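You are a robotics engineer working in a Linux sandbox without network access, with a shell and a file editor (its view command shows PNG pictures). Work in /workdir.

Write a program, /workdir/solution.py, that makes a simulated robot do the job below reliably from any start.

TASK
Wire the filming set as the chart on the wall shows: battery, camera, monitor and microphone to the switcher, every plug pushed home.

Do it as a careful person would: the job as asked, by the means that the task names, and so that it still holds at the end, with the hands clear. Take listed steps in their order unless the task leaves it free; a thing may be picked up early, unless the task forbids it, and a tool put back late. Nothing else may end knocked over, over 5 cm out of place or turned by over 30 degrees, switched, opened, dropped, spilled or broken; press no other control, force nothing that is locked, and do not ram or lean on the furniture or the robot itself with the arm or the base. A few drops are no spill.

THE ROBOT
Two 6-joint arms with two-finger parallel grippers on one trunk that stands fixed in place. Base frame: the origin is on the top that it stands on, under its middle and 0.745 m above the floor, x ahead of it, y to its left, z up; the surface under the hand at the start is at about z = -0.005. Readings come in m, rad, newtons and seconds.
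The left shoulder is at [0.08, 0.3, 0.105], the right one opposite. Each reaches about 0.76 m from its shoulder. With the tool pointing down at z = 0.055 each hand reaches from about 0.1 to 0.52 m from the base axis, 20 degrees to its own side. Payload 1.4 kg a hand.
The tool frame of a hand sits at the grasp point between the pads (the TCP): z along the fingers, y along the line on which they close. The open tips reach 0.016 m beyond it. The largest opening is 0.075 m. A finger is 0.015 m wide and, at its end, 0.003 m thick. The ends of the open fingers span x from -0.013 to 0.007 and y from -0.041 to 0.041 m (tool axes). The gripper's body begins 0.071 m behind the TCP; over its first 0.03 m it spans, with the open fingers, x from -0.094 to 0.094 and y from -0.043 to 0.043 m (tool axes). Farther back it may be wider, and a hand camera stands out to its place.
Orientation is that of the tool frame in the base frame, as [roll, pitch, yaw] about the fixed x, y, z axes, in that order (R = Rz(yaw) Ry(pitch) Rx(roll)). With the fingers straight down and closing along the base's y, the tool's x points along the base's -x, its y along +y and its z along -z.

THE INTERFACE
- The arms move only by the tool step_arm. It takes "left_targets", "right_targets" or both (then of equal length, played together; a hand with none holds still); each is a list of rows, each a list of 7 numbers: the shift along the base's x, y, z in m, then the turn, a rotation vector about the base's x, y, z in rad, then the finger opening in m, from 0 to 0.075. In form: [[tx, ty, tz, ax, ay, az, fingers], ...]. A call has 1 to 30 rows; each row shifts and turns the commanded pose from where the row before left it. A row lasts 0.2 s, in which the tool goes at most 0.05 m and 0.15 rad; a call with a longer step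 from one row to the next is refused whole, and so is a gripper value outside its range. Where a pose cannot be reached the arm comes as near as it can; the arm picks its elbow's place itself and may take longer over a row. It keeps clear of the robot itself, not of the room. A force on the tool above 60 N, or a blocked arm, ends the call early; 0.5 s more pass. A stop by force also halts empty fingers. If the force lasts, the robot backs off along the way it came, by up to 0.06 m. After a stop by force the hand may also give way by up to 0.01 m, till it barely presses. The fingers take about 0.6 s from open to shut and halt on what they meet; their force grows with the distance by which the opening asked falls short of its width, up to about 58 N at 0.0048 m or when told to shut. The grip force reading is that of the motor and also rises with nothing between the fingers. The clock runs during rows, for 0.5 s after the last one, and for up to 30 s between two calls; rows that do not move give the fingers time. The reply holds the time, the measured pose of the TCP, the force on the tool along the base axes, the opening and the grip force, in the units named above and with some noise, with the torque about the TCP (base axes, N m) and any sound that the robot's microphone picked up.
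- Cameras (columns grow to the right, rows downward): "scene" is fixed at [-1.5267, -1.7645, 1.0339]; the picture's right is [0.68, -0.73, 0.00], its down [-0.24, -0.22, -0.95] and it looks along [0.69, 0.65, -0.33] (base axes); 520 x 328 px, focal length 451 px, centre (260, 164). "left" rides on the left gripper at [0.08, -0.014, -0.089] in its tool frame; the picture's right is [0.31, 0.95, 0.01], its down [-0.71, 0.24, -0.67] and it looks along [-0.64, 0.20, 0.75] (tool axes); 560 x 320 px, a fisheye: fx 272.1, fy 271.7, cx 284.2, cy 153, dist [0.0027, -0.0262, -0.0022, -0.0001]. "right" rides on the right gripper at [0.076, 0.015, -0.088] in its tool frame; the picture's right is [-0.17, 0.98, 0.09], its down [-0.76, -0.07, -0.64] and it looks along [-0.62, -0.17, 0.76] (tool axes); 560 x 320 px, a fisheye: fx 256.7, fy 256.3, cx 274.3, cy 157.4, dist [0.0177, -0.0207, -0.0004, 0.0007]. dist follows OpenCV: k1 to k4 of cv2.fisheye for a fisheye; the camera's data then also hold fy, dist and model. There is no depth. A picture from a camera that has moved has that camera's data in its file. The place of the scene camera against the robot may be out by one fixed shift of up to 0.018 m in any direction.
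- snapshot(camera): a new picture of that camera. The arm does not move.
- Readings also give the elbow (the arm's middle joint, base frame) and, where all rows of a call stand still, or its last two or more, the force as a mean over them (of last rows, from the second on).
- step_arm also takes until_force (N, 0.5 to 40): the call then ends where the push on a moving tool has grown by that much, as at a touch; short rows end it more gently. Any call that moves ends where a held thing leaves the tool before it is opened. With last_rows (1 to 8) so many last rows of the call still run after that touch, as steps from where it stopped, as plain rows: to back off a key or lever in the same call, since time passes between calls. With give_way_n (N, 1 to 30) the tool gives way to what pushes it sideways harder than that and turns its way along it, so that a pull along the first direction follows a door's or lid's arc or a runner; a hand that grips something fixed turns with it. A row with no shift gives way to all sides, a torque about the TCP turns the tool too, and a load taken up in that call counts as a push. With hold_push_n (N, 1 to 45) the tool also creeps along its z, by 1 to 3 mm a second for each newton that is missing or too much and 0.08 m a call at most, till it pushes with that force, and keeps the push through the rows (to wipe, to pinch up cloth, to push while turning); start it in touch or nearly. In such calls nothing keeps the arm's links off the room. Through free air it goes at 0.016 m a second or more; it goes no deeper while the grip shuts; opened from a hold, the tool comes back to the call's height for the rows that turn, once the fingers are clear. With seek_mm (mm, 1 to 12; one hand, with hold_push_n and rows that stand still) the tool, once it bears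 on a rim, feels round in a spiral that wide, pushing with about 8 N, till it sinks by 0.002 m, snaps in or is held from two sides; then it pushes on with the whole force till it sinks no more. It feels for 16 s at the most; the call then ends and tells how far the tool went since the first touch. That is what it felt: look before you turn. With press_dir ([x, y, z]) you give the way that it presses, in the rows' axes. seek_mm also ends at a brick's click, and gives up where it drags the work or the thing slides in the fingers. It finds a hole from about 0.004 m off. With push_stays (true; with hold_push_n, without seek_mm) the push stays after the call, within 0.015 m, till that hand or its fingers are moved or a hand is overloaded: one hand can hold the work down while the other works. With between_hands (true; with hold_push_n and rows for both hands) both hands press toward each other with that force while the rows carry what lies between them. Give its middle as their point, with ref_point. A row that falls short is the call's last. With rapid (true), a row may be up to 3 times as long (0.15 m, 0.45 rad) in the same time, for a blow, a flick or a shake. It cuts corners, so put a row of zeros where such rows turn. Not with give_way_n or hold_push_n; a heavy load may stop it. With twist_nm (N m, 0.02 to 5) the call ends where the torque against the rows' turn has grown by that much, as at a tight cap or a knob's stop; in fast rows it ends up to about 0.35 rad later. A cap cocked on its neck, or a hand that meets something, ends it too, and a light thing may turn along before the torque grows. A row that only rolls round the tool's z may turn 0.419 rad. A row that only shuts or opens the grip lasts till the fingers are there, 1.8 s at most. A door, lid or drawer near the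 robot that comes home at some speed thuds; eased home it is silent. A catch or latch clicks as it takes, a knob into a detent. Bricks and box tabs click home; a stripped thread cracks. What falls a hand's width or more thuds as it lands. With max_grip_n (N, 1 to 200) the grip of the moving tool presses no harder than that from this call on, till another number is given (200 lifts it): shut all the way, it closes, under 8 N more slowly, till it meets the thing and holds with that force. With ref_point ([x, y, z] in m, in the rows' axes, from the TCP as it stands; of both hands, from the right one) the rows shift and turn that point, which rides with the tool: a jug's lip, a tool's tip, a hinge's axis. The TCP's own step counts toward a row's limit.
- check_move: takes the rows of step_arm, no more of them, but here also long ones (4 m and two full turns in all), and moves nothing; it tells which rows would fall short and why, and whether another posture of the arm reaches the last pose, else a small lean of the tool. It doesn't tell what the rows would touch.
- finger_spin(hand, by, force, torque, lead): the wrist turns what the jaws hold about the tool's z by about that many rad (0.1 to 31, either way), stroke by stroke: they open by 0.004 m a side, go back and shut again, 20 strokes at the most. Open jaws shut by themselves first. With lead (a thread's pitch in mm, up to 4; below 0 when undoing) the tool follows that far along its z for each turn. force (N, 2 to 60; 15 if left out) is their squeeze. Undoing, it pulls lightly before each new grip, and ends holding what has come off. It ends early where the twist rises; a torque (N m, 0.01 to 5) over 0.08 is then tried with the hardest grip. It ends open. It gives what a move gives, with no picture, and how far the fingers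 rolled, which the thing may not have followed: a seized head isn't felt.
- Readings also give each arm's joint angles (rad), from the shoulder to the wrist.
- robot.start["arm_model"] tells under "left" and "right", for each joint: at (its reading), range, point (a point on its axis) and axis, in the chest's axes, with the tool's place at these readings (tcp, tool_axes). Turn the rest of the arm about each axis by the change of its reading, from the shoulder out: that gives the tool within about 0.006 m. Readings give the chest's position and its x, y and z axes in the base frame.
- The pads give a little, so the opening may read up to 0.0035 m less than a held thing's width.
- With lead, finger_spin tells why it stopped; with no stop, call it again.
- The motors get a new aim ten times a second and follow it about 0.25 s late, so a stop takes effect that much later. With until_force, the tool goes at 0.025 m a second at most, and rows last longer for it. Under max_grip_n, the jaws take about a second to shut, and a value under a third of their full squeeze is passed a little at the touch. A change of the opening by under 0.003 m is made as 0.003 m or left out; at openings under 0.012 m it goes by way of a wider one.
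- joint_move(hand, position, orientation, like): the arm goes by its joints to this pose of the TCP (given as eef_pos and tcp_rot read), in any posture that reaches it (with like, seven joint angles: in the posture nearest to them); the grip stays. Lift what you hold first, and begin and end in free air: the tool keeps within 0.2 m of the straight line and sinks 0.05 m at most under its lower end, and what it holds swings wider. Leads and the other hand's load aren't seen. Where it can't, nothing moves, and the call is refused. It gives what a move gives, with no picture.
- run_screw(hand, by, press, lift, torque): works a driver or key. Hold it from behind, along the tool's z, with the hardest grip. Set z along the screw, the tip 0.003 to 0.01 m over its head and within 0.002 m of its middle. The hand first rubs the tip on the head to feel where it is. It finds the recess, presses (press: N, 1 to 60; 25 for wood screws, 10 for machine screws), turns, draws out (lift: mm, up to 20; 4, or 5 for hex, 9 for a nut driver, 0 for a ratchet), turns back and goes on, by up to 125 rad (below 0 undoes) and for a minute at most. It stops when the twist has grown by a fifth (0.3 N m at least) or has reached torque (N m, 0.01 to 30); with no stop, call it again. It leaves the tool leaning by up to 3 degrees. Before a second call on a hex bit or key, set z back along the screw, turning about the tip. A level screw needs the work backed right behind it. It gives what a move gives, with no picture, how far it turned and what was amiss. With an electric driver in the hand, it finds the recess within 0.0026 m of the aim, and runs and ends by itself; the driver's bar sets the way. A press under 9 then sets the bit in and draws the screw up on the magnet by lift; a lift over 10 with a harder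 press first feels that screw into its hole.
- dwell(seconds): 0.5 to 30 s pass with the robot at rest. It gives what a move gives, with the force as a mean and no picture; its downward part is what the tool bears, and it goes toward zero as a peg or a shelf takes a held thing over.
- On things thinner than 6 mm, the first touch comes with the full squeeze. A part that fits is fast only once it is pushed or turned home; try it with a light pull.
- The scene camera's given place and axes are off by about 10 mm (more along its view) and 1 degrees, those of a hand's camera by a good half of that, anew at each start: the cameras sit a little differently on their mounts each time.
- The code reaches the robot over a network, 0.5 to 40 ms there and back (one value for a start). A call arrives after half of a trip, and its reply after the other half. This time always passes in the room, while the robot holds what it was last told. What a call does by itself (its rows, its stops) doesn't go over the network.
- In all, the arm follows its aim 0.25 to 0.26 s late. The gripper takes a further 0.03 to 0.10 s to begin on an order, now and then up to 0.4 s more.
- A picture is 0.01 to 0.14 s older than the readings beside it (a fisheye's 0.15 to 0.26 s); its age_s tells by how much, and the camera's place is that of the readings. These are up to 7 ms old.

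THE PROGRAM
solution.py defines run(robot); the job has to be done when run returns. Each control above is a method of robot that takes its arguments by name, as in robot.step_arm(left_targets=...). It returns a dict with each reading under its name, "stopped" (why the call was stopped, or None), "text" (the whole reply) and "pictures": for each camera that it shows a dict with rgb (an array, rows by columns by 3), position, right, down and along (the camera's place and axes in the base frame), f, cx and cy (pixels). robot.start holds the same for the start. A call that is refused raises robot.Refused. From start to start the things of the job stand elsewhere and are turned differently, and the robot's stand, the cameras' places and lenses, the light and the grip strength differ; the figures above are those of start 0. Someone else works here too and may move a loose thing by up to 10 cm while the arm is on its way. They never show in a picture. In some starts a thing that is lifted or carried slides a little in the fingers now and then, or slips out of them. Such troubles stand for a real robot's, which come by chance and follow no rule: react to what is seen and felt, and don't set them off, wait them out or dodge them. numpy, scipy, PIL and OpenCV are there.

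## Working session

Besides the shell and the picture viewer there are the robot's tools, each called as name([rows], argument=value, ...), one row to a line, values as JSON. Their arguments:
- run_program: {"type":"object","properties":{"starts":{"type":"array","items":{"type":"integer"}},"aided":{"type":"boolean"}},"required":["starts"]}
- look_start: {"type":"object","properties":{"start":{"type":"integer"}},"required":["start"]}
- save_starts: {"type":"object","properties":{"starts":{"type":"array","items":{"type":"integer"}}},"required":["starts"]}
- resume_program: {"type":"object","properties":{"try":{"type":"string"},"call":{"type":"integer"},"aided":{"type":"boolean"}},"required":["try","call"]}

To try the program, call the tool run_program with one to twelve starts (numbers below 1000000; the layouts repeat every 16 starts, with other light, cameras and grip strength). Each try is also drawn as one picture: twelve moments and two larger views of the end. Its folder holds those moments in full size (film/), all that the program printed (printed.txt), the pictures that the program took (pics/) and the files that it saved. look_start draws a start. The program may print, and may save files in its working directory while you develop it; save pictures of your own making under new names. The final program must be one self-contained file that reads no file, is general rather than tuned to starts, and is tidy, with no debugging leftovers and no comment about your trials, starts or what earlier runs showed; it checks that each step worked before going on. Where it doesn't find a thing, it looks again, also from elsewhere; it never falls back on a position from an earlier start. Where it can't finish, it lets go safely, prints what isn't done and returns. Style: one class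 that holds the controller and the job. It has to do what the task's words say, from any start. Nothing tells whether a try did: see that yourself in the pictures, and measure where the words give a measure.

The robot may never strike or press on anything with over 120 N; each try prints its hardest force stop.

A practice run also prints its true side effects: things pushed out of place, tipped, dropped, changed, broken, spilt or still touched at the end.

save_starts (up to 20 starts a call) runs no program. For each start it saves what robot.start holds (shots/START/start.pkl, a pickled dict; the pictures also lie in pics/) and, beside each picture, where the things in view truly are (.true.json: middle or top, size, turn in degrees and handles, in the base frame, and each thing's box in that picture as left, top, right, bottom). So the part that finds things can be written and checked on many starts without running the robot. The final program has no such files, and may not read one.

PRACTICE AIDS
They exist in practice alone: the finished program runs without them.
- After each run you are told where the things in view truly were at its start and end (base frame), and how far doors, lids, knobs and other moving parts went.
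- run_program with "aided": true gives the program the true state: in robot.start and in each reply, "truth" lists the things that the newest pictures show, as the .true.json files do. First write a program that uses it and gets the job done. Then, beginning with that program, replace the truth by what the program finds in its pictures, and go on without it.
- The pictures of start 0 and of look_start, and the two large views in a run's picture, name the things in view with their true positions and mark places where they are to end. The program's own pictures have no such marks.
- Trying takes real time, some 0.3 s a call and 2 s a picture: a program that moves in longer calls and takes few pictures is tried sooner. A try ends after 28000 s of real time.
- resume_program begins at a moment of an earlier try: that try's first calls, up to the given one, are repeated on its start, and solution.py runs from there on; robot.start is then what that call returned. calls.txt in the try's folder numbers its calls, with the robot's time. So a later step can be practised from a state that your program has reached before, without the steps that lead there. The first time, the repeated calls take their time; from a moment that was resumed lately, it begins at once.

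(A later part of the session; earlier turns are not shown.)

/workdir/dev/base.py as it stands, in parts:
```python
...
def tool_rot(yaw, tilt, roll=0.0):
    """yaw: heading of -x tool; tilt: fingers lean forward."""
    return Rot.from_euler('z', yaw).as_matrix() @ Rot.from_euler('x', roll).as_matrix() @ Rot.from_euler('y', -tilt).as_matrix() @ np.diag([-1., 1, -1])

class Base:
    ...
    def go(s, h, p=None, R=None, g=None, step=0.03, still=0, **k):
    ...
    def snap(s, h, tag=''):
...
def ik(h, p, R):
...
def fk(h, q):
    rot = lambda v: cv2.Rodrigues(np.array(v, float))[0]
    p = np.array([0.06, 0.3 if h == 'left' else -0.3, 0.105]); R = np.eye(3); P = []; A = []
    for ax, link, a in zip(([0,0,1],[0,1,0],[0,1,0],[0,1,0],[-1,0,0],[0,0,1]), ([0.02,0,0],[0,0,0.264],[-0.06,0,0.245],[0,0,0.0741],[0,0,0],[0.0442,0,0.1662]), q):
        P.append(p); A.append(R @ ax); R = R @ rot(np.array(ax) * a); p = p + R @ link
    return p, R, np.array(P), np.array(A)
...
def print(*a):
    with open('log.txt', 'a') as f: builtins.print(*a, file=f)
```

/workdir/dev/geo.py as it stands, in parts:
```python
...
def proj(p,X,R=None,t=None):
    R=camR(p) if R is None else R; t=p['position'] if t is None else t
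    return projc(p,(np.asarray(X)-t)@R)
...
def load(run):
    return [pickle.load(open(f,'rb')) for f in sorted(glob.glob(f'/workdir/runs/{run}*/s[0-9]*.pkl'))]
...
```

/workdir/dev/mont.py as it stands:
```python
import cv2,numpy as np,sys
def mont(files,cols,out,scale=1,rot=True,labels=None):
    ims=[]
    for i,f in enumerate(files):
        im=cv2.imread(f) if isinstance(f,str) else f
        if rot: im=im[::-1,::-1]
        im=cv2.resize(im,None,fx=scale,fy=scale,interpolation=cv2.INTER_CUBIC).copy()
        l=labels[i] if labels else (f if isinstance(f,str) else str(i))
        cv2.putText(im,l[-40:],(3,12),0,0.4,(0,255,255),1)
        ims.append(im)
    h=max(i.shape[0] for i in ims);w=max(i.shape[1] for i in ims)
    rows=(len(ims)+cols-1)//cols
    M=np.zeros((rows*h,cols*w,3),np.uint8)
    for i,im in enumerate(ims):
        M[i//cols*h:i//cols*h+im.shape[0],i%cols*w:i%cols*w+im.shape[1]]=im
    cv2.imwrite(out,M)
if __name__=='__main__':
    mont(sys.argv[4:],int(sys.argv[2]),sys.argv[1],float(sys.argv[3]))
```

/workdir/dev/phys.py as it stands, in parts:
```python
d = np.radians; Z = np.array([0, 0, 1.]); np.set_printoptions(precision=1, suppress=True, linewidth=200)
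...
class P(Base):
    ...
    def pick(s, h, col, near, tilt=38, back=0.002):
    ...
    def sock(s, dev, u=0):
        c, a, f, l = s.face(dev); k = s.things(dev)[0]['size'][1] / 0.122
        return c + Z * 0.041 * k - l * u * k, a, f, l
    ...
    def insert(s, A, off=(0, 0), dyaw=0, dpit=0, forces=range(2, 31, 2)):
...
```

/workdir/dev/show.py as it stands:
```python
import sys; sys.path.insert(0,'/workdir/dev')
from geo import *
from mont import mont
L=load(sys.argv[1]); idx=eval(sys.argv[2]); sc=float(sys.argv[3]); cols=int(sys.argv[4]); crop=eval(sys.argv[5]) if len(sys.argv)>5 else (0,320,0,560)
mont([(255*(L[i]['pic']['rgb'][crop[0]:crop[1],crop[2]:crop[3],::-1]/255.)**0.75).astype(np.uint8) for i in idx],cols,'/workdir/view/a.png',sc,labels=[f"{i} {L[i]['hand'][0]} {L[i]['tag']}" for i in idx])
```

```bash
cd /workdir; grep -v "^\[{" runs/013_start12/log.txt | cut -c1-170; grep -E "^(battery|camera|monitor|microphone|[0-9]+ tip|rel|up tip)" runs/013_start2/log.txt runs/013_start3/log.txt -h | cut -c1-150; head -1 runs/013_start12/log.txt | cut -c1-2500
```

```text
white [(np.float64(-0.377687585513776), 'left', [0.315, 0.124, 0.003]), (-1, 'left', [0.408, -0.297, 0.002]), (np.float64(1.1802836500511367), 'right', [0.315, 0.124, 0.0
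STOP stopped in row 7 (right hand): the force on the tool changed by as much as was asked; the commanded pose now lies on the row's line, as far along as the tool got
touch t 11.0 pos [314.1 116.1  18.4] err mm [-0.8  0.2 19.3] deg [ 0.2 -0.  -0.1] F [0.1, -0.2, 2.2] open 0.04 0.1 wall 2.78
up t 11.7 pos [314.  116.2  18.8] err mm [-0.1  0.1 -1.1] deg [-0.3  0.1  0.2] F [-0.3, -1.6, 0.9] open 0.04 0.0 wall 1.68
shut t 13.1 pos [314.1 116.2  19.1] err mm [ 0.   0.1 -0.8] deg [-0.2  0.1  0.2] F [-0.2, 0.2, -0.1] open 0.012 59.4 wall 1.99
{'name': 'white plug', 'centre': [0.314, 0.124, 0.003], 'size': [0.013, 0.013, 0.049], 'yaw': -2.0, 'tilt': 87, 'foot_top_z': [-0.007, 0.013]}
lift t 14.1 pos [313.9 116.9  67.8] err mm [-0.2  0.7 -1.3] deg [-0.4  0.3  0.3] F [0.5, -0.8, -0.3] open 0.012 58.7 wall 2.86
{'name': 'white plug', 'centre': [0.313, 0.125, 0.051], 'size': [0.013, 0.013, 0.049], 'yaw': -2.0, 'tilt': 87, 'foot_top_z': [0.04, 0.061]}
('right', 'white', 'switcher', -0.105) tip [-4.3  0.9 -0.3] ang [0. 0.] dev [427.6 139.6] F [ 0.8  0.4 -0.1] 
 tip [-1.3  0.4 -1.8] ang [ 0. -1.] dev [427.6 139.6] F [1.1 0.8 0.4] 
2 tip [-1.3  0.4 -2.3] ang [0. 0.] dev [427.6 139.6] F [-2.   0.6  0.7] 
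4 tip [-1.3  0.4 -1.8] ang [ 0. -1.] dev [427.6 139.6] F [-3.5 -0.4  0. ] 
6 tip [-1.3  0.4 -1.8] ang [ 0. -1.] dev [427.6 139.6] F [-5.3  2.5  2.2] 
8 tip [-1.3 -0.  -1.8] ang [-1. -1.] dev [427.6 139.6] F [-7.4  1.8  0.9] 
10 tip [ 7.5 -1.4  1.1] ang [-1.  1.] dev [428.6 140.6] F [-6.8 -0.9 -1.1] {'heard': 'snap'}
rel tip [ 7.6 -1.4  0.7] ang [-1.  0.] dev [428.6 140.6] F [-1.1 -1.3 -0.7] 
open tip [ 8.4 -1.7  1.1] ang [1. 1.] dev [428.6 140.6] F [ 0.3  0.9 -0.4] 
up tip [ 8.4 -1.7  1.1] ang [1. 1.] dev [428.6 140.6] F [-1.  -1.6 -1.1] 
yellow [(np.float64(-0.8542511065019203), 'left', [0.199, 0.131, 0.002]), (-1, 'left', [0.229, -0.321, 0.002]), (np.float64(1.1153730794633614), 'right', [0.199, 0.131, 0
STOP stopped in row 7 (right hand): the force on the tool changed by as much as was asked; the commanded pose now lies on the row's line, as far along as the tool got
touch t 48.2 pos [204.9 113.6  15.8] err mm [ 0.5 -0.7 17.7] deg [ 0.  -0.1  0.2] F [0.2, 0.1, 2.8] open 0.0398 0.0 wall 1.29
up t 49.0 pos [205.1 114.4  16.5] err mm [ 0.2  0.8 -0.8] deg [ 0.  -0.1  0.3] F [0.0, -0.6, -0.2] open 0.0398 0.0 wall 0.51
shut t 50.3 pos [204.6 114.3  16.4] err mm [-0.3  0.7 -0.9] deg [ 0.  -0.1  0.3] F [-0.1, 0.0, -0.5] open 0.012 59.3 wall 1.45
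{'name': 'yellow plug', 'centre': [0.198, 0.131, 0.002], 'size': [0.013, 0.013, 0.068], 'yaw': 17.0, 'tilt': 90, 'foot_top_z': [-0.005, 0.008]}
lift t 51.3 pos [205.2 114.4  64. ] err mm [ 0.6  0.1 -2.4] deg [-0.1  0.   0.2] F [-0.9, -0.3, 0.1] open 0.0117 59.1 wall 2.07
{'name': 'yellow plug', 'centre': [0.198, 0.132, 0.049], 'size': [0.013, 0.013, 0.068], 'yaw': 17.0, 'tilt': 90, 'foot_top_z': [0.042, 0.056]}
('right', 'yellow', 'switcher', 0.063) tip [-4.   0.1 -0.3] ang [1. 0.] dev [454.4 -22.6] F [-0.1 -0.4  0.1] 
 tip [ 0.3  1.5 -0.3] ang [1. 0.] dev [454.4 -22.6] F [-1.3 -1.2  0.9] 
2 tip [4.2 0.2 0.7] ang [0. 0.] dev [454.4 -22.6] F [-0.1 -1.  -0.2] 
2 tip [7.4 0.8 0.7] ang [0. 0.] dev [454.4 -22.6] F [-0.9 -0.3  0.6] 
2 tip [9.3 0.5 0.7] ang [0. 0.] dev [454.4 -22.6] F [-1.6 -1.1 -0.8] 
4 tip [13.4  0.8  1.3] ang [0. 1.] dev [454.4 -22.6] F [-2.9 -0.5 -1.1] 
4 tip [16.4  0.3  0.7] ang [0. 0.] dev [454.4 -22.6] F [-2.8 -0.4  0.8] 
4 tip [17.4  0.2  0.7] ang [0. 0.] dev [454.4 -22.6] F [-3.6 -0.2 -0.2] 
6 tip [20.5  0.7  0.7] ang [0. 0.] dev [454.4 -22.6] F [-3.6 -0.2  0.4] 
6 tip [22.5  0.4  0.7] ang [0. 0.] dev [454.4 -22.6] F [-5.1 -1.   0.6] 
6 tip [25.6  0.9  0.7] ang [0. 0.] dev [454.4 -22.6] F [-3.6 -0.2 -0.1] {'heard': 'snap'}
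rel tip [25.6  0.9  1.3] ang [0. 1.] dev [454.4 -22.6] F [-1.   0.6  3.6] 
open tip [25.6  0.9  1.3] ang [0. 1.] dev [454.4 -22.6] F [-1.7 -0.4  0.9] 
up tip [25.6  0.9  1.3] ang [0. 1.] dev [454.4 -22.6] F [-0.6 -0.5 -0.2] 
battery 1 moved 0 turn 0 [0.6 0.6 2.1]
battery 2.5 moved 0 turn 0 [ 0.2  0.5 -0.2]
battery 4.0 moved 0 turn 0 [ 0.1 -0.5 -0.8]
battery 5.5 moved 0 turn 0 [-0.3 -0.8 -0.8]
battery 7.0 moved 0 turn 0 [-1.6 -0.3 -1.1]
battery 8.5 moved 0 turn 0 [ 0.   0.1 -1.1]
battery 10.0 moved 0 turn 0 [ 0.2 -0.5 -0.5]
battery 11.5 moved 0 turn 0 [-0.7 -0.7  0.5]
battery 13.0 moved 0 turn 0 [-1.   0.7 -0.2]
battery 14.5 moved 0 turn 0 [ 1.8 -0.3  1.6]
battery 16.0 moved 0 turn 0 [-0.7  0.1 -1.2]
battery 17.5 moved 0 turn 0 [-0.7  0.6  0.2]
battery 19.0 moved 0 turn 0 [-0.4 -0.8 -0.2]
camera 1 moved 0 turn 0 [ 1.8 -8.2 17.1]
camera 2.5 moved 0 turn 0 [ 0.8 -6.9 15.5]
camera 4.0 moved 0 turn 0 [ 1.4 -7.5 12.4]
camera 5.5 moved 0 turn 0 [ 2.6 -6.1 10.8]
camera 7.0 moved 0 turn 0 [-3.2 -3.3 12.3]
camera 8.5 moved 0 turn 0 [-1.7 -5.3 10.9]
camera 10.0 moved 0 turn 0 [-0.5 -2.4  9.5]
camera 11.5 moved 0 turn 0 [-1.8 -3.   6.3]
camera 13.0 moved 0 turn 0 [-1.  -3.2  6.8]
camera 14.5 moved 0 turn 0 [-1.5 -0.3  3.3]
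camera 16.0 moved 0 turn 0 [-0.5 -0.2  3.4]
camera 17.5 moved 0 turn 0 [-0.5 -1.4  0.9]
camera 19.0 moved 0 turn 0 [-0.  -0.6  0.5]
monitor 1 moved 0 turn 0 [-0.8 -1.2 -0.4]
monitor 2.5 moved 0 turn 0 [-3.2 -0.2  0.2]
monitor 4.0 moved 3 turn -1 [-4.4  1.  -0.6]
monitor 5.5 moved 7 turn -1 [-4.9 -1.2  0. ]
monitor 5.5 moved 7 turn -1 [-7.1 -0.1  0. ]
monitor 7.0 moved 7 turn -1 [-7.6  0.   0.3]
monitor 8.5 moved 7 turn -1 [-10.5   0.   -0.4]
monitor 10.0 moved 7 turn -1 [-11.3   0.4   0. ]
monitor 11.5 moved 7 turn -1 [-12.9   0.6   0.2]
monitor 13.0 moved 7 turn -1 [-11.6  -0.8   1.1]
monitor 14.5 moved 7 turn -1 [-17.4  -0.7   0.1]
monitor 16.0 moved 7 turn -1 [-17.4  -0.4  -1. ]
monitor 17.5 moved 7 turn -1 [-17.2  -0.7   0.6]
monitor 19.0 moved 7 turn -1 [-19.1  -0.5   0.6]
microphone 1 moved 0 turn 0 [-1.9 -0.5  0.4]
microphone 2.5 moved 0 turn 0 [-3.   0.8  0.3]
microphone 4.0 moved 0 turn 0 [-5.8 -0.3 -0.1]
microphone 5.5 moved 0 turn 0 [-6.5  0.1  0.1]
microphone 7.0 moved 2 turn 0 [-7.1  0.1 -0.6]
microphone 8.5 moved 7 turn 0 [-7.6 -0.5  1. ]
microphone 8.5 moved 14 turn 0 [-7.9 -0.3 -0.1]
microphone 8.5 moved 19 turn -1 [-8.8 -0.8  0.1]
microphone 8.5 moved 19 turn -1 [-10.4  -0.3  -0.5]
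microphone 10.0 moved 20 turn 0 [-9.7 -0.1  0.3]
microphone 11.5 moved 20 turn 0 [-13.4  -0.6   1. ]
microphone 13.0 moved 21 turn 0 [-12.6  -1.    0.1]
microphone 14.5 moved 21 turn 0 [-14.7   0.1   0.8]
microphone 16.0 moved 22 turn 1 [-16.3  -0.1   0.1]
microphone 17.5 moved 23 turn 1 [-17.   -0.2  -0.1]
microphone 19.0 moved 24 turn 1 [-18.5  -0.5  -0.7]
2 tip [4.8 1.  0.7] ang [0. 0.] dev [408.2 -59. ] F [-0.8 -0.2 -0.9] 
2 tip [8.8 0.9 0.7] ang [0. 0.] dev [408.2 -59. ] F [-0.6  0.5 -0.1] 
2 tip [10.8  0.8  0.7] ang [0. 0.] dev [408.2 -59. ] F [-1.3 -0.7 -0.2] 
2 tip [13.8  0.7  0.7] ang [0. 0.] dev [408.2 -59. ] F [-1.9 -0.2 -0.1] 
2 tip [16.8  0.6  0.7] ang [0. 0.] dev [408.2 -59. ] F [-2.2 -0.8  0.1] 
2 tip [17.8  0.6  0.7] ang [0. 0.] dev [408.2 -59. ] F [-2.7 -0.8  0.7] 
4 tip [18.8  0.6  1.3] ang [0. 1.] dev [408.2 -59. ] F [-3.8  0.2  0.2] 
6 tip [19.8  0.5  1.3] ang [0. 1.] dev [408.2 -59. ] F [-7.7 -0.2  3.3] 
8 tip [23.8  0.4  0.7] ang [0. 0.] dev [408.2 -59. ] F [-5.7 -1.3 -0.8] 
8 tip [27.8  0.2  0.7] ang [0. 0.] dev [408.2 -59. ] F [-6.1 -0.4 -1. ] {'heard': 'snap'}
rel tip [27.8  0.2  0.7] ang [0. 0.] dev [408.2 -59. ] F [0.3 1.2 0.5] 
up tip [27.8  0.2  0.7] ang [0. 0.] dev [408.2 -59. ] F [-0.1 -0.5 -0.6] 
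battery 1 moved 0 turn 0 [-0.6 -0.6  0. ]
battery 2.5 moved 0 turn 0 [-1.2  0.4 -0.2]
battery 4.0 moved 0 turn 0 [-5.2 -0.7 -1. ]
battery 5.5 moved 4 turn 0 [-4.3 -1.  -0.7]
battery 5.5 moved 9 turn -1 [-3.3  1.2  0.2]
battery 5.5 moved 12 turn -1 [-5.8 -0.1 -0.4]
battery 7.0 moved 20 turn -1 [-4.9 -0.5  0.2]
battery 7.0 moved 28 turn -1 [-6.   0.5 -1.1]
battery 7.0 moved 34 turn 0 [-6.4 -0.2 -0.6]
battery 7.0 moved 34 turn 0 [-8.7 -0.5 -0.1]
battery 8.5 moved 35 turn 0 [-8.1  1.1  0.8]
battery 10.0 moved 35 turn 0 [-11.9   0.2   1.1]
battery 11.5 moved 35 turn 1 [-12.   -1.6  -0.2]
battery 13.0 moved 35 turn 1 [-14.6  -0.3  -0.4]
battery 14.5 moved 35 turn 2 [-15.4  -0.   -0.3]
battery 16.0 moved 35 turn 2 [-17.5  -1.3  -1.4]
battery 17.5 moved 35 turn 2 [-18.9  -0.1   0.5]
battery 19.0 moved 37 turn 3 [-20.6  -1.2  -0.7]
camera 1 moved 0 turn 0 [0.6 0.3 0.1]
camera 2.5 moved 0 turn 0 [-2.   1.3 -0.7]
camera 4.0 moved 3 turn -1 [-4.1  0.7  0.5]
camera 5.5 moved 10 turn -1 [-3.1  0.2  0.4]
camera 5.5 moved 16 turn -1 [-4.4  0.5  0.1]
camera 5.5 moved 21 turn -1 [-3.2  0.3  0.1]
camera 5.5 moved 23 turn -3 [-7.2  0.9  0.4]
camera 7.0 moved 26 turn -6 [-6.4  0.5  0. ]
camera 8.5 moved 27 turn -7 [-9.  -0.3  0.2]
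camera 10.0 moved 27 turn -7 [-9.7  1.9  0.6]
camera 11.5 moved 27 turn -7 [-12.7   2.5  -1.1]
camera 13.0 moved 27 turn -7 [-14.    1.3   0.4]
camera 14.5 moved 27 turn -7 [-15.2   1.2   0. ]
camera 16.0 moved 27 turn -7 [-16.1   1.6   0.2]
camera 17.5 moved 27 turn -7 [-17.1   1.8  -0.3]
camera 19.0 moved 27 turn -7 [-20.1   2.2  -0.9]
monitor 1 moved 0 turn 0 [ 1.   0.6 -1.3]
monitor 2.5 moved 0 turn 0 [-0.2  0.  -0.6]
monitor 4.0 moved 1 turn 0 [-4.3 -0.1 -0.4]
monitor 5.5 moved 2 turn 0 [-5.5 -0.1  0.4]
monitor 7.0 moved 6 turn 0 [-5.9 -0.6 -0.5]
monitor 7.0 moved 6 turn 0 [-6.9  0.3  0.4]
monitor 8.5 moved 6 turn 0 [-7.1 -0.2 -0.3]
monitor 10.0 moved 6 turn 0 [-10.9   0.7  -0.8]
monitor 11.5 moved 6 turn 0 [-10.8   0.    0. ]
monitor 13.0 moved 6 turn 0 [-13.8   0.    0.1]
monitor 14.5 moved 6 turn 0 [-15.5  -0.7   0.5]
monitor 16.0 moved 6 turn 0 [-16.7  -0.6  -0.8]
monitor 17.5 moved 6 turn 0 [-16.2  -0.3  -0.7]
monitor 19.0 moved 6 turn 0 [-17.1  -0.3  -0.3]
microphone 1 moved 0 turn 0 [ 1.   0.7 -0.5]
microphone 2.5 moved 0 turn 0 [-0.8  0.  -1.2]
microphone 4.0 moved 0 turn 0 [0.7 0.4 0.7]
microphone 5.5 moved 0 turn 0 [ 1.1 -0.8 -0.1]
microphone 7.0 moved 0 turn 0 [-0.3  0.2  0.7]
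microphone 8.5 moved 0 turn 0 [-0.4  0.1 -0.3]
microphone 10.0 moved 0 turn 0 [-0.8 -0.3 -0.7]
microphone 11.5 moved 0 turn 0 [-0.1 -0.  -0.3]
microphone 13.0 moved 0 turn 0 [-0.3  1.4 -1.5]
microphone 14.5 moved 18 turn 0 [-3.8  1.2  4. ]
microphone 14.5 moved 42 turn -1 [-2.4  2.7  5.9]
microphone 14.5 moved 70 turn -10 [-1.9  1.1  4.1]
microphone 14.5 moved 90 turn -10 [-0.8 -0.5  0.3]
microphone 14.5 moved 108 turn -10 [-1.4  0.8 -0.5]
microphone 14.5 moved 119 turn -8 [-1.6  0.5 -0.2]
microphone 14.5 moved 90 turn -9 [-3.8  0.2 -0.5]
microphone 16.0 moved 95 turn -9 [ 0.7  0.2 -1.3]
microphone 16.0 moved 94 turn -9 [-0.7  1.2  1.8]
microphone 17.5 moved 95 turn -9 [-0.2 -0.4 -0.1]
microphone 19.0 moved 97 turn -9 [-1.6  0.1 -0.7]
2 tip [-0.2 -1.3 -1. ] ang [0. 0.] dev [380.9 -24. ] F [-3.4 -0.5  0.1] 
4 tip [-0.2 -1.3 -2. ] ang [0. 0.] dev [380.9 -24. ] F [-4.4  0.4  0.5] 
6 tip [-0.2 -1.3 -3. ] ang [0. 0.] dev [380.9 -24. ] F [-6.7  0.5 -0.5] 
8 tip [ 0.7 -1.4 -3. ] ang [0. 0.] dev [380.9 -24. ] F [-7.2 -1.2  1. ] 
10 tip [-0.3 -1.9 -3. ] ang [-1.  0.] dev [381.9 -24. ] F [-11.5   0.9   0.8] 
12 tip [5.9 3.1 3.5] ang [-1.  9.] dev [394.9 -29.6] F [-0.7 -0.1  1.9] {'stopped in row 5 (left hand)': 'the held thing left the tool; the commanded 
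rel tip [5.7 2.1 3.5] ang [-1.  9.] dev [394.9 -29.6] F [ 0.8 -1.   4.3] 
up tip [5.9 3.1 4.5] ang [-1.  9.] dev [394.9 -29.6] F [ 0.5 -1.4  0. ] 
battery 1 moved 0 turn 0 [-0.6  0.6 -0.5]
battery 2.5 moved 0 turn 0 [-2.1  0.   0.3]
battery 4.0 moved 0 turn 0 [-4.9 -0.3  0.3]
battery 5.5 moved 0 turn 0 [-4.4 -0.1 -0.2]
battery 7.0 moved 0 turn 0 [-6.4  0.5  0.5]
battery 8.5 moved 0 turn 0 [-9.5  0.2  0.3]
battery 10.0 moved 3 turn 2 [-7.5  0.3  0.2]
battery 11.5 moved 7 turn 2 [-8.4  0.1 -0.2]
battery 11.5 moved 11 turn 2 [-10.8   0.1  -0.4]
battery 13.0 moved 18 turn 2 [-9.2 -1.8  0.3]
battery 13.0 moved 25 turn 2 [-8.5 -0.7  0. ]
battery 13.0 moved 31 turn 2 [-10.6  -0.4  -1. ]
battery 13.0 moved 38 turn 2 [-8.5 -1.3  1.3]
battery 13.0 moved 46 turn 2 [-9.  -1.  -0.3]
battery 13.0 moved 53 turn 2 [-8.8 -1.   0.4]
battery 13.0 moved 56 turn 2 [-10.4  -0.8  -1.3]
battery 14.5 moved 58 turn 3 [-24.1  -2.3   3.8]
battery 16.0 moved 58 turn 3 [-29.8  -5.6   6.8]
battery 17.5 moved 58 turn 3 [-32.4  -6.8   7.8]
battery 19.0 moved 58 turn 3 [-31.7  -7.    7.8]
camera 1 moved 0 turn 0 [-0.6 -1.  -0.5]
camera 2.5 moved 1 turn 0 [-16.7   2.4   8.7]
camera 4.0 moved 2 turn 0 [-25.2   3.6  15.3]
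camera 5.5 moved 2 turn 0 [-26.6   2.4  15.7]
camera 7.0 moved 2 turn 0 [-29.7   2.8  16.9]
camera 8.5 moved 3 turn 1 [-33.6   0.4  15.8]
camera 10.0 moved 3 turn 1 [-38.8   1.3  18. ]
camera 11.5 moved 3 turn 1 [-38.1   1.   16.7]
camera 13.0 moved 4 turn 1 [-41.9   1.8  17.8]
camera 14.5 moved 4 turn 1 [-41.7   2.3  16.3]
camera 16.0 moved 4 turn 1 [-47.1   2.8  17.4]
camera 17.5 moved 4 turn 1 [-45.9   0.5  18.5]
camera 19.0 moved 4 turn 1 [-48.8   2.   17.8]
monitor 1 moved 0 turn 0 [ 0.7 -0.2 -0.3]
monitor 2.5 moved 0 turn 0 [-1.2  0.1  0.2]
monitor 4.0 moved 0 turn 0 [-6.3 -0.5  0.4]
monitor 5.5 moved 0 turn 0 [-5.1 -0.3 -0.2]
monitor 7.0 moved 0 turn 0 [-7.4  0.1  0.5]
monitor 8.5 moved 0 turn 0 [-11.   -0.8  -0.8]
monitor 10.0 moved 2 turn 1 [-9.  -0.4  0.5]
monitor 11.5 moved 5 turn 0 [-11.1   0.7   0. ]
monitor 13.0 moved 5 turn 0 [-16.   -0.8  -0.9]
monitor 14.5 moved 5 turn 0 [-15.9  -0.4  -0.5]
monitor 16.0 moved 5 turn 0 [-16.    0.7  -0.5]
monitor 17.5 moved 5 turn 0 [-19.5  -0.   -0.5]
monitor 19.0 moved 5 turn 0 [-19.7  -0.6   0.7]
microphone 1 moved 0 turn 0 [ 0.8 -0.3  0. ]
microphone 2.5 moved 0 turn 0 [-2.7 -1.3 -0.1]
microphone 4.0 moved 0 turn 0 [-5.2  1.  -0.2]
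microphone 5.5 moved 0 turn 0 [-4.  -0.5 -0.3]
microphone 7.0 moved 1 turn 0 [-8.6  0.3  0. ]
microphone 8.5 moved 6 turn 0 [-6.6  0.1  0.9]
microphone 8.5 moved 10 turn 0 [-8.3  0.2  0.5]
microphone 10.0 moved 17 turn 0 [-8.4 -0.   0.1]
microphone 10.0 moved 24 turn 0 [-9.3  0.6 -0.3]
microphone 10.0 moved 33 turn 0 [-8.4 -0.5 -0.2]
microphone 10.0 moved 44 turn 0 [-7.5 -0.1  0.4]
microphone 10.0 moved 51 turn 0 [-9.  -0.1 -0.2]
microphone 10.0 moved 51 turn 0 [-12.4   1.5   0.3]
microphone 11.5 moved 51 turn 0 [-11.8   0.9   0. ]
microphone 13.0 moved 51 turn 0 [-14.2  -0.7   0.7]
microphone 14.5 moved 51 turn 0 [-16.5  -0.2  -0.8]
microphone 16.0 moved 51 turn 0 [-16.4  -1.2  -1.2]
microphone 17.5 moved 51 turn -1 [-18.5   0.4  -0.5]
microphone 19.0 moved 51 turn -1 [-18.6   0.1   0.5]
[{'name': 'monitor', 'centre': [0.537, -0.168, 0.091], 'size': [0.153, 0.12, 0.191], 'yaw': -80.0, 'tilt': 0, 'foot_top_z': [-0.005, 0.187]}, {'name': 'battery', 'centre': [0.357, 0.38, 0.068], 'size': [0.079, 0.12, 0.146], 'yaw': -90.0, 'tilt': 0, 'foot_top_z': [-0.005, 0.141]}, {'name': 'camera', 'centre': [0.434, 0.249, 0.067], 'size': [0.092, 0.12, 0.144], 'yaw': -87.0, 'tilt': 0, 'foot_top_z': [-0.005, 0.14]}, {'name': 'small fountain tier', 'centre': [0.305, 0.483, 0.01], 'size': [0.075, 0.075, 0.03], 'yaw': -139.0, 'tilt': 0, 'foot_top_z': [-0.005, 0.025]}, {'name': 'microphone', 'centre': [0.542, -0.329, 0.099], 'size': [0.079, 0.12, 0.207], 'yaw': -107.0, 'tilt': 0, 'foot_top_z': [-0.005, 0.202]}]
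```

```bash
cd /workdir; python3 - <<'E'
import pickle,numpy as np
for n in range(16):
    s=pickle.load(open(f'shots/{n}/start.pkl','rb'))
    print(n,s['left_eef_pos'],s['left_tcp_rot'],s['right_eef_pos'],s['right_tcp_rot'],s['chest position'])
print(s.keys()); print({k:v for k,v in s['pictures']['left'].items() if k!='rgb'})
E
cat > dev/e11.py <<'E'
def run(robot):
    b = P(robot)
    for h, s in (('left', 1), ('right', -1)): b.go(h, [0.2, 0.3 * s, 0.15], tool_rot(0, d(10)))
    b.go('right', [0.2, -0.12, 0.12], tool_rot(d(90), d(55))); 
    b.go('left', [0.2, 0.12, 0.05], tool_rot(d(-90), d(0))); b.snap('right', 'front open')
    b.go('left', g=0.02); b.snap('right', 'front 20')
    b.go('left', [0.24, 0.12, 0.05], tool_rot(d(0), d(0))); b.snap('right', 'side 20')
    b.go('left', [0.24, 0.12, 0.05], tool_rot(d(60), d(0))); b.snap('right', 'back 20')
    b.go('left', [0.27, 0.1, 0.03], tool_rot(d(0), d(38))); b.snap('right', 'side 38')
    b.go('left', [0.2, 0.3, 0.15], tool_rot(0, d(10)))
    b.go('right', [0.2, -0.05, 0.14], tool_rot(d(140), d(30))); b.snap('right', 'pole')
    b.go('right', [0.2, 0.1, 0.12], tool_rot(d(120), d(30))); b.snap('right', 'base')
E
cat dev/base.py dev/phys.py dev/e11.py > solution.py
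```

```text
0 [0.3977, 0.2984, 0.1319] [-3.14, -0.002, -3.138] [0.301, -0.2423, 0.1305] [3.138, 0.003, -3.14] [0.0001, -0.0001, 0.1049]
1 [0.3993, 0.2976, 0.1311] [-3.138, 0.003, -3.14] [0.3068, -0.2977, 0.1307] [3.138, 0.0, 3.14] [0.0002, -0.0001, 0.1051]
2 [0.398, 0.298, 0.1355] [-3.14, 0.0, -3.14] [0.3884, -0.219, 0.1308] [3.139, 0.002, -3.138] [0.0, 0.0002, 0.105]
3 [0.3897, 0.2194, 0.1308] [-3.136, 0.005, 3.14] [0.3874, -0.2196, 0.1309] [3.14, -0.002, -3.14] [0.0, -0.0, 0.1051]
4 [0.3979, 0.2975, 0.1287] [-3.138, 0.001, -3.14] [0.3068, -0.2979, 0.1306] [3.138, -0.002, 3.14] [0.0001, -0.0001, 0.1048]
5 [0.3882, 0.2197, 0.1313] [-3.138, 0.002, 3.14] [0.3986, -0.2979, 0.1309] [3.138, 0.002, 3.138] [0.0001, -0.0002, 0.105]
6 [0.398, 0.2978, 0.1338] [-3.14, 0.0, -3.14] [0.307, -0.2981, 0.1305] [3.14, 0.0, 3.136] [0.0001, -0.0001, 0.1051]
7 [0.3994, 0.2972, 0.1329] [-3.133, 0.011, -3.138] [0.3972, -0.2983, 0.1318] [3.14, -0.002, 3.14] [0.0001, -0.0, 0.105]
8 [0.3071, 0.2981, 0.1309] [-3.14, 0.0, -3.14] [0.3079, -0.2978, 0.1304] [3.138, 0.003, 3.14] [-0.0, 0.0001, 0.1051]
9 [0.3987, 0.2973, 0.1288] [-3.14, 0.005, -3.141] [0.2989, -0.2421, 0.1306] [3.138, -0.003, -3.138] [0.0002, 0.0001, 0.1051]
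10 [0.3971, 0.2977, 0.1321] [-3.14, -0.004, -3.14] [0.307, -0.2978, 0.1307] [3.14, 0.0, 3.135] [-0.0, -0.0001, 0.1051]
11 [0.3984, 0.2977, 0.1305] [-3.138, 0.002, -3.14] [0.3085, -0.2981, 0.1298] [3.14, 0.005, 3.138] [0.0001, 0.0, 0.1049]
12 [0.3063, 0.2981, 0.1388] [-3.14, -0.004, -3.14] [0.3981, -0.2978, 0.1309] [3.138, 0.002, 3.14] [0.0001, 0.0001, 0.105]
13 [0.398, 0.2975, 0.1309] [-3.138, 0.002, -3.14] [0.3083, -0.298, 0.1305] [3.14, 0.005, 3.14] [-0.0001, 0.0002, 0.105]
14 [0.3054, 0.2979, 0.1321] [-3.138, -0.007, -3.14] [0.3875, -0.2197, 0.1318] [3.14, -0.002, -3.138] [-0.0, 0.0001, 0.1051]
15 [0.3982, 0.2985, 0.1306] [-3.138, 0.001, -3.138] [0.3884, -0.2194, 0.1309] [3.138, 0.002, -3.138] [0.0001, 0.0001, 0.105]
dict_keys(['stopped', 'text', 't', 'left_eef_pos', 'left_tcp_rot', 'left_wrist_force', 'left_torque', 'left_opening', 'left_grasp_force', 'left_joint angles', 'left_elbow', 'right_eef_pos', 'right_tcp_rot', 'right_wrist_force', 'right_torque', 'right_opening', 'right_grasp_force', 'right_joint angles', 'right_elbow', 'chest position', 'chest axes', 'pictures', 'arm_model'])
{'position': array([0.3213, 0.2785, 0.2243]), 'right': array([-0.2438,  0.9668, -0.0764]), 'down': array([0.7119, 0.2319, 0.6629]), 'along': array([ 0.6586,  0.1072, -0.7448]), 'f': 268.9, 'cx': 270.3, 'cy': 165.2, 'fy': 268.5, 'dist': array([-0.0033, -0.0188, -0.0006, -0.0001]), 'model': 'fisheye', 'age_s': 0.201}
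```

run_program(starts=[6], aided=true)

```text
start 6: the program ran to its end; ended at 26 s after 18 calls; force stops 0; side effects: none; picture: runs/014_start6/film.png
truly, at the start (base frame, m): yellow lead middle [0.183, 0.027, -0.005]; yellow plug middle [0.142, 0.248, -0.001], turned 33.0 degrees; yellow plug middle [0.154, -0.202, -0.001], turned 174.0 degrees; red lead middle [0.286, 0.115, -0.005]; red plug middle [0.233, 0.324, -0.002], turned 26.0 degrees; red plug middle [0.251, -0.092, -0.002], turned 166.0 degrees; white lead middle [0.392, -0.054, -0.005]; white plug middle [0.43, 0.159, -0.001], turned -16.0 degrees; white plug middle [0.342, -0.257, -0.001], turned 154.0 degrees; blue lead middle [0.367, 0.129, -0.003]; blue plug middle [0.351, 0.339, -0.002], turned -28.0 degrees; blue plug middle [0.378, -0.09, -0.001], turned 171.0 degrees; camera middle [0.502, 0.28, 0.068], turned -96.0 degrees; microphone middle [0.462, -0.332, 0.101], turned -93.0 degrees; battery middle [0.533, 0.409, 0.069], turned -74.0 degrees; monitor middle [0.472, -0.172, 0.093], turned -103.0 degrees
truly, at the end (base frame, m): yellow lead middle [0.183, 0.027, -0.005]; yellow plug middle [0.142, 0.248, -0.001], turned 33.0 degrees; red lead middle [0.286, 0.115, -0.005]; red plug middle [0.233, 0.324, -0.002], turned 26.0 degrees; red plug middle [0.251, -0.092, -0.002], turned 166.0 degrees; white lead middle [0.392, -0.054, -0.005]; white plug middle [0.43, 0.159, -0.001], turned -16.0 degrees; white plug middle [0.342, -0.257, -0.001], turned 154.0 degrees; blue lead middle [0.367, 0.129, -0.003]; blue plug middle [0.351, 0.339, -0.002], turned -28.0 degrees; blue plug middle [0.378, -0.09, -0.001], turned 171.0 degrees; switcher middle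 [0.495, 0.066, 0.033], turned -96.0 degrees; camera middle [0.502, 0.28, 0.068], turned -96.0 degrees; small fountain tier middle [0.356, 0.583, 0.006], turned -144.0 degrees; battery middle [0.533, 0.409, 0.069], turned -74.0 degrees; monitor middle [0.472, -0.172, 0.093], turned -103.0 degrees
```

```bash
cd /workdir; cat > dev/t3.py <<'E'
import sys; sys.path.insert(0,'dev')
from geo import *
from mont import mont
from base import ik,fk
L=load('014'); ims=[]
for i,r in enumerate(L):
    im=cv2.resize((255*(r['pic']['rgb'][...,::-1]/255.)**.7).astype(np.uint8),None,fx=1.5,fy=1.5,interpolation=cv2.INTER_CUBIC)
    o=r['o'];p=np.array(o['left_eef_pos']);R=Rot.from_euler('xyz',o['left_tcp_rot']).as_matrix();g=o['left_opening']/2
    def line(P,c):
        P=np.array(P);P=np.concatenate([np.linspace(a,b,10) for a,b in zip(P,P[1:])])
        cv2.polylines(im,[(proj(r['pic'],P)*1.5).astype(np.int32)],False,c,1)
    for s in(1,-1):
        line(np.array([(.0075,s*.043,-.071),(.0075,s*(g+.003),.016),(-.0075,s*(g+.003),.016),(-.032,s*(g+.01),-.0155),(-.0613,s*.043,-.043),(-.094,s*.043,-.055),(-.094,s*.043,-.1)])@R.T+p,(0,255,0))
    c=np.array([.08,-.014,-.089]); line(np.array([c+[0,0,.02],c-[0,0,.02],c,c+[.02,0,0],c-[.02,0,0],c,c+[0,.02,0],c-[0,.02,0]])@R.T+p,(0,0,255))
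    _,_,P,_=fk('left',ik('left',p,R)); line(list(P)+[p-R[:,0]*.0442-R[:,2]*.07],(255,0,255))
    for y in(0,.3): line([(.06*(y>0)+a*.05,y+b*.05,0) for a,b in((1,1),(1,-1),(-1,-1),(-1,1),(1,1))],(0,255,255))
    ims.append(im)
mont(ims,2,'view/a.png',1,labels=[r['tag'] for r in L])
E
python3 dev/t3.py
```

```text
(no output)
```

View /workdir/view/a.png

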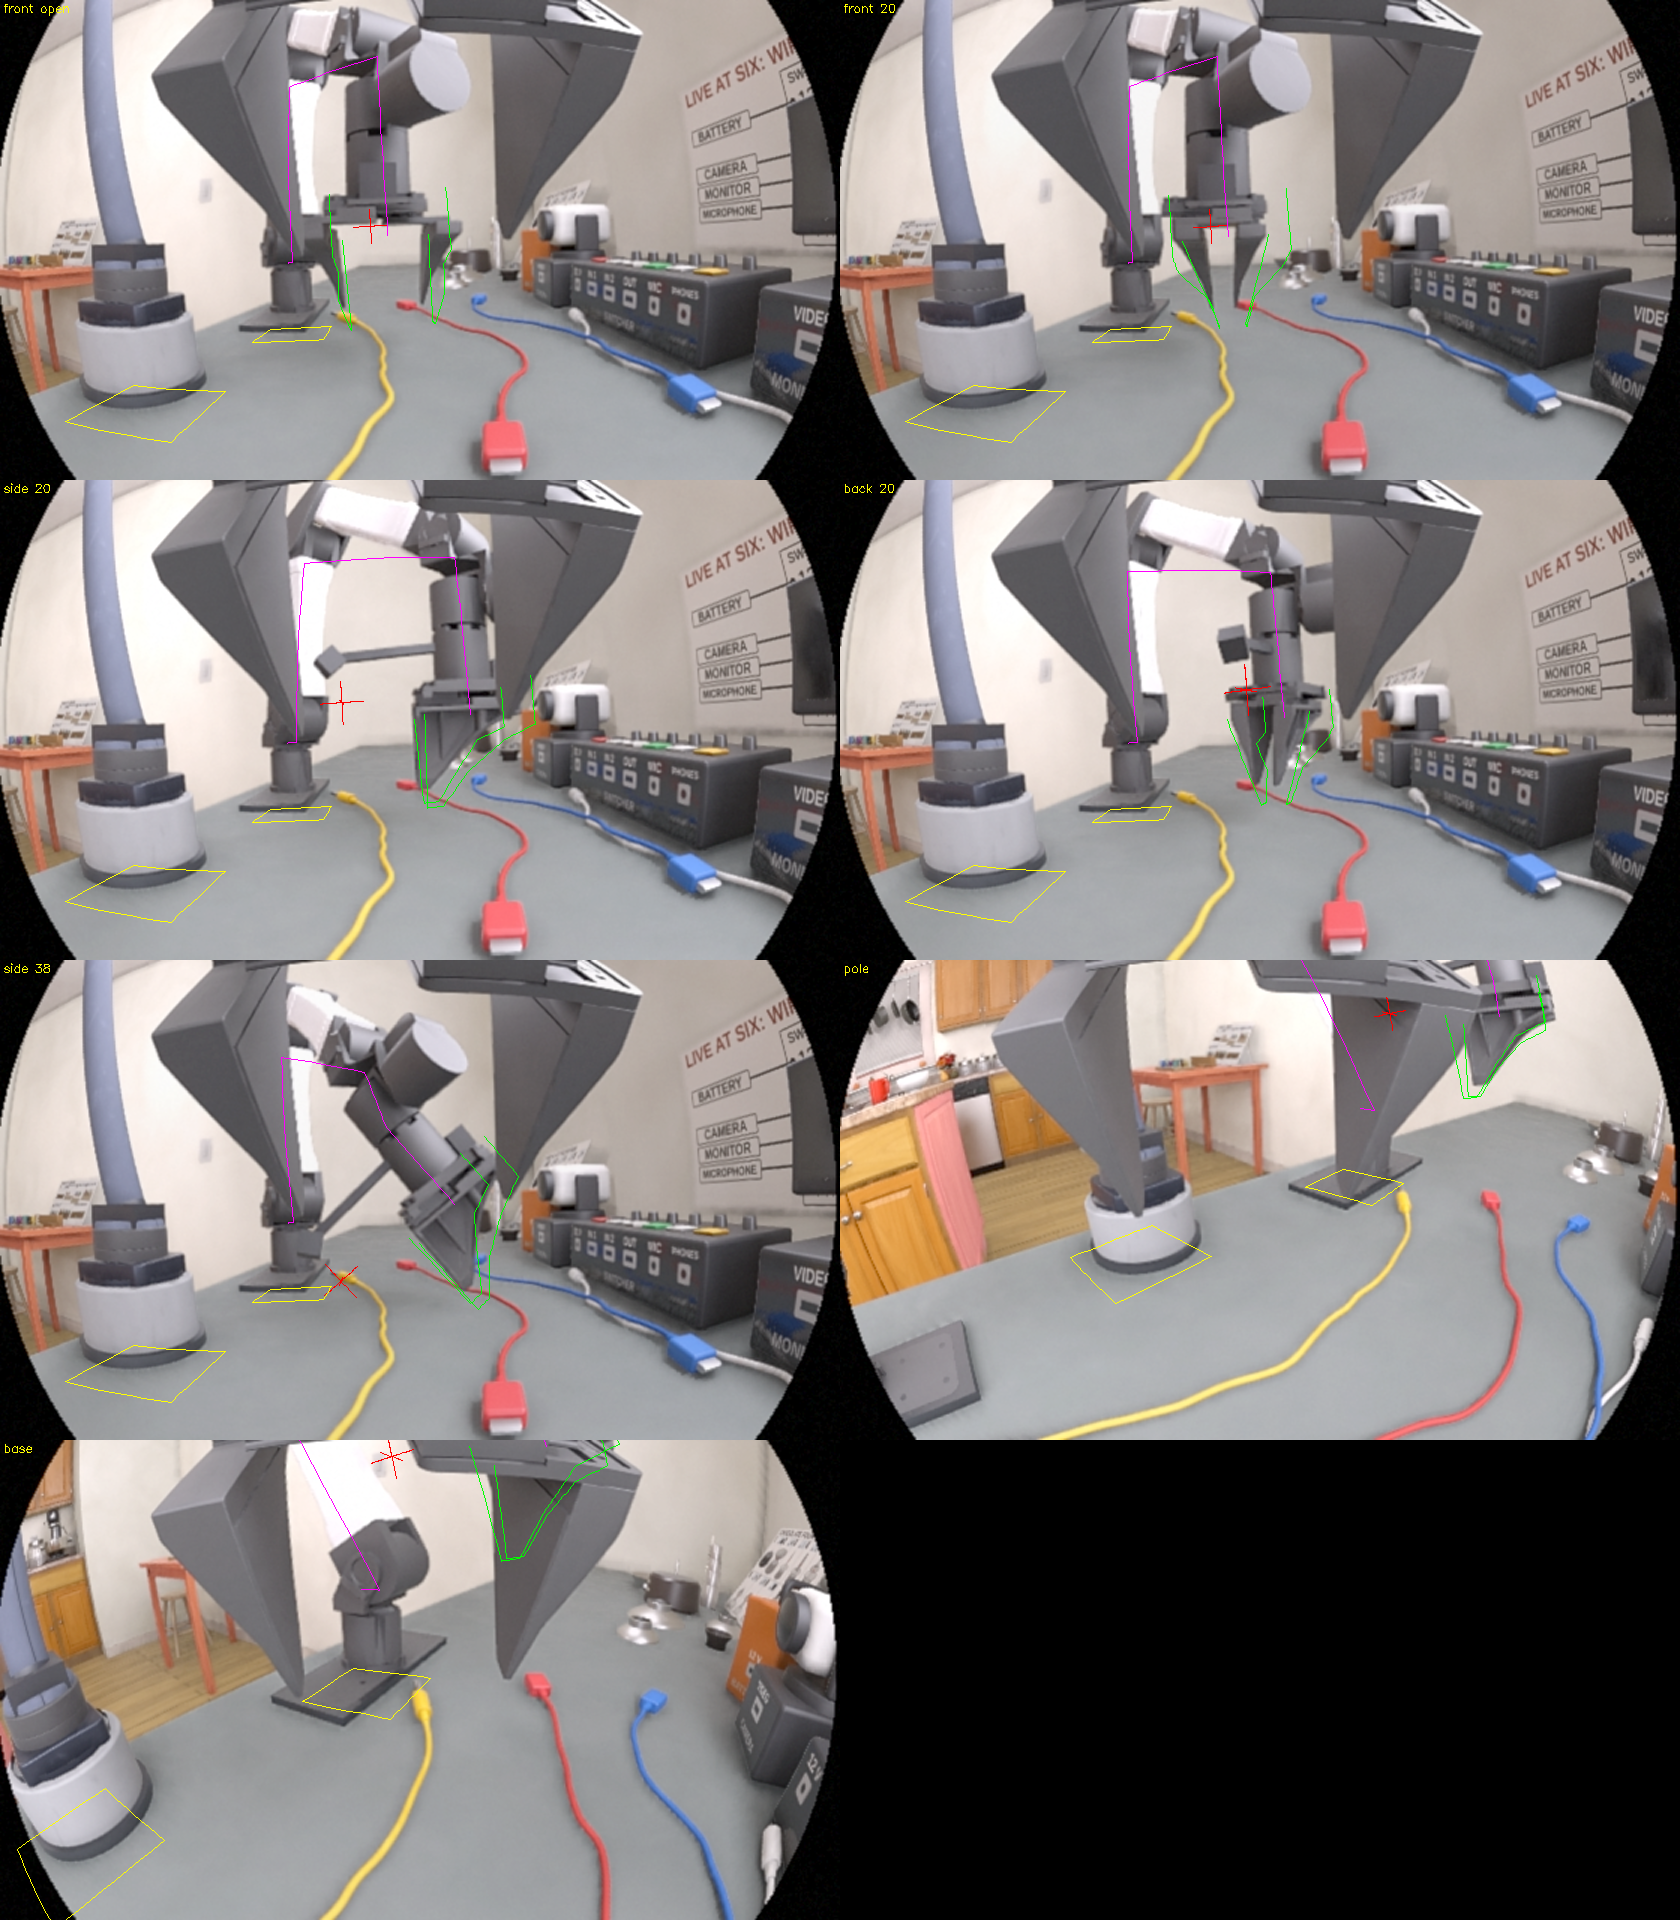

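```bash
cd /workdir; cat > dev/e12.py <<'E'
def run(robot):
    b = P(robot)
    for h, s in (('left', 1), ('right', -1)): b.go(h, [0.2, 0.3 * s, 0.15], tool_rot(0, d(10)))
    b.go('right', [0.2, -0.4, 0.15], tool_rot(0, d(10)))
    h = 'left'; b.go(h, [0.24, 0.05, 0.12], tool_rot(d(-80), d(30))); b.snap(h)
    b.pick(h, 'red', [0.251, -0.092, 0], tilt=30, back=0.006)
    b.go(h, [0.27, -0.02, 0.10], tool_rot(d(-90), d(30)))
    b.go('right', [0.27, -0.10, 0.12], tool_rot(d(90), d(55))); b.snap('right', 'front'); b.snap(h, 'own')
    b.go(h, [0.27, -0.04, 0.09], tool_rot(d(-90), d(30))); b.snap('right', 'front2')
    b.go(h, [0.26, -0.02, 0.10], tool_rot(d(-30), d(30))); b.snap('right', 'oblique')
    b.go(h, [0.26, -0.04, 0.10], tool_rot(d(0), d(30))); b.snap('right', 'side'); b.snap(h, 'own')
    b.go('right', [0.22, -0.3, 0.15], tool_rot(d(40), d(30)))
    S, a, f, l = b.sock('switcher', 0.021)
    b.go(h, S - f * 0.06 + Z * 0.03, tool_rot(a, d(38))); b.snap(h, 'sock')
E
cat dev/base.py dev/phys.py dev/e12.py > solution.py
```

```text
(no output)
```

run_program(starts=[6], aided=true)

```text
start 6: the program ran to its end; ended at 29 s after 29 calls; force stops 0; side effects: gear red lead b is still touched; picture: runs/015_start6/film.png
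truly, at the start (base frame, m): yellow lead middle [0.183, 0.027, -0.005]; yellow plug middle [0.142, 0.248, -0.001], turned 33.0 degrees; yellow plug middle [0.154, -0.202, -0.001], turned 174.0 degrees; red lead middle [0.286, 0.115, -0.005]; red plug middle [0.233, 0.324, -0.002], turned 26.0 degrees; red plug middle [0.251, -0.092, -0.002], turned 166.0 degrees; white lead middle [0.392, -0.054, -0.005]; white plug middle [0.43, 0.159, -0.001], turned -16.0 degrees; white plug middle [0.342, -0.257, -0.001], turned 154.0 degrees; blue lead middle [0.367, 0.129, -0.003]; blue plug middle [0.351, 0.339, -0.002], turned -28.0 degrees; blue plug middle [0.378, -0.09, -0.001], turned 171.0 degrees; camera middle [0.502, 0.28, 0.068], turned -96.0 degrees; microphone middle [0.462, -0.332, 0.101], turned -93.0 degrees; battery middle [0.533, 0.409, 0.069], turned -74.0 degrees; monitor middle [0.472, -0.172, 0.093], turned -103.0 degrees
truly, at the end (base frame, m): yellow lead middle [0.18, 0.026, -0.005]; yellow plug middle [0.142, 0.251, -0.001], turned 25.0 degrees; yellow plug middle [0.153, -0.202, -0.001], turned 174.0 degrees; red lead middle [0.225, 0.155, 0.009]; red plug middle [0.22, 0.337, -0.002], turned -23.0 degrees; red plug middle [0.381, 0.055, 0.055], turned -97.0 degrees; white lead middle [0.392, -0.054, -0.005]; white plug middle [0.43, 0.159, -0.001], turned -16.0 degrees; white plug middle [0.342, -0.257, -0.001], turned 154.0 degrees; blue lead middle [0.367, 0.129, -0.003]; blue plug middle [0.351, 0.339, -0.002], turned -28.0 degrees; blue plug middle [0.378, -0.09, -0.001], turned 171.0 degrees; switcher middle [0.495, 0.066, 0.033], turned -96.0 degrees; monitor middle [0.472, -0.172, 0.093], turned -103.0 degrees; camera middle [0.502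, 0.28, 0.068], turned -96.0 degrees; microphone middle [0.462, -0.332, 0.101], turned -93.0 degrees
```

```bash
cd /workdir; python3 dev/show.py 015 "[1,3,4,5,7,8,9,10,11]" 3 3 "(60,210,180,380)"
```

```text
(no output)
```

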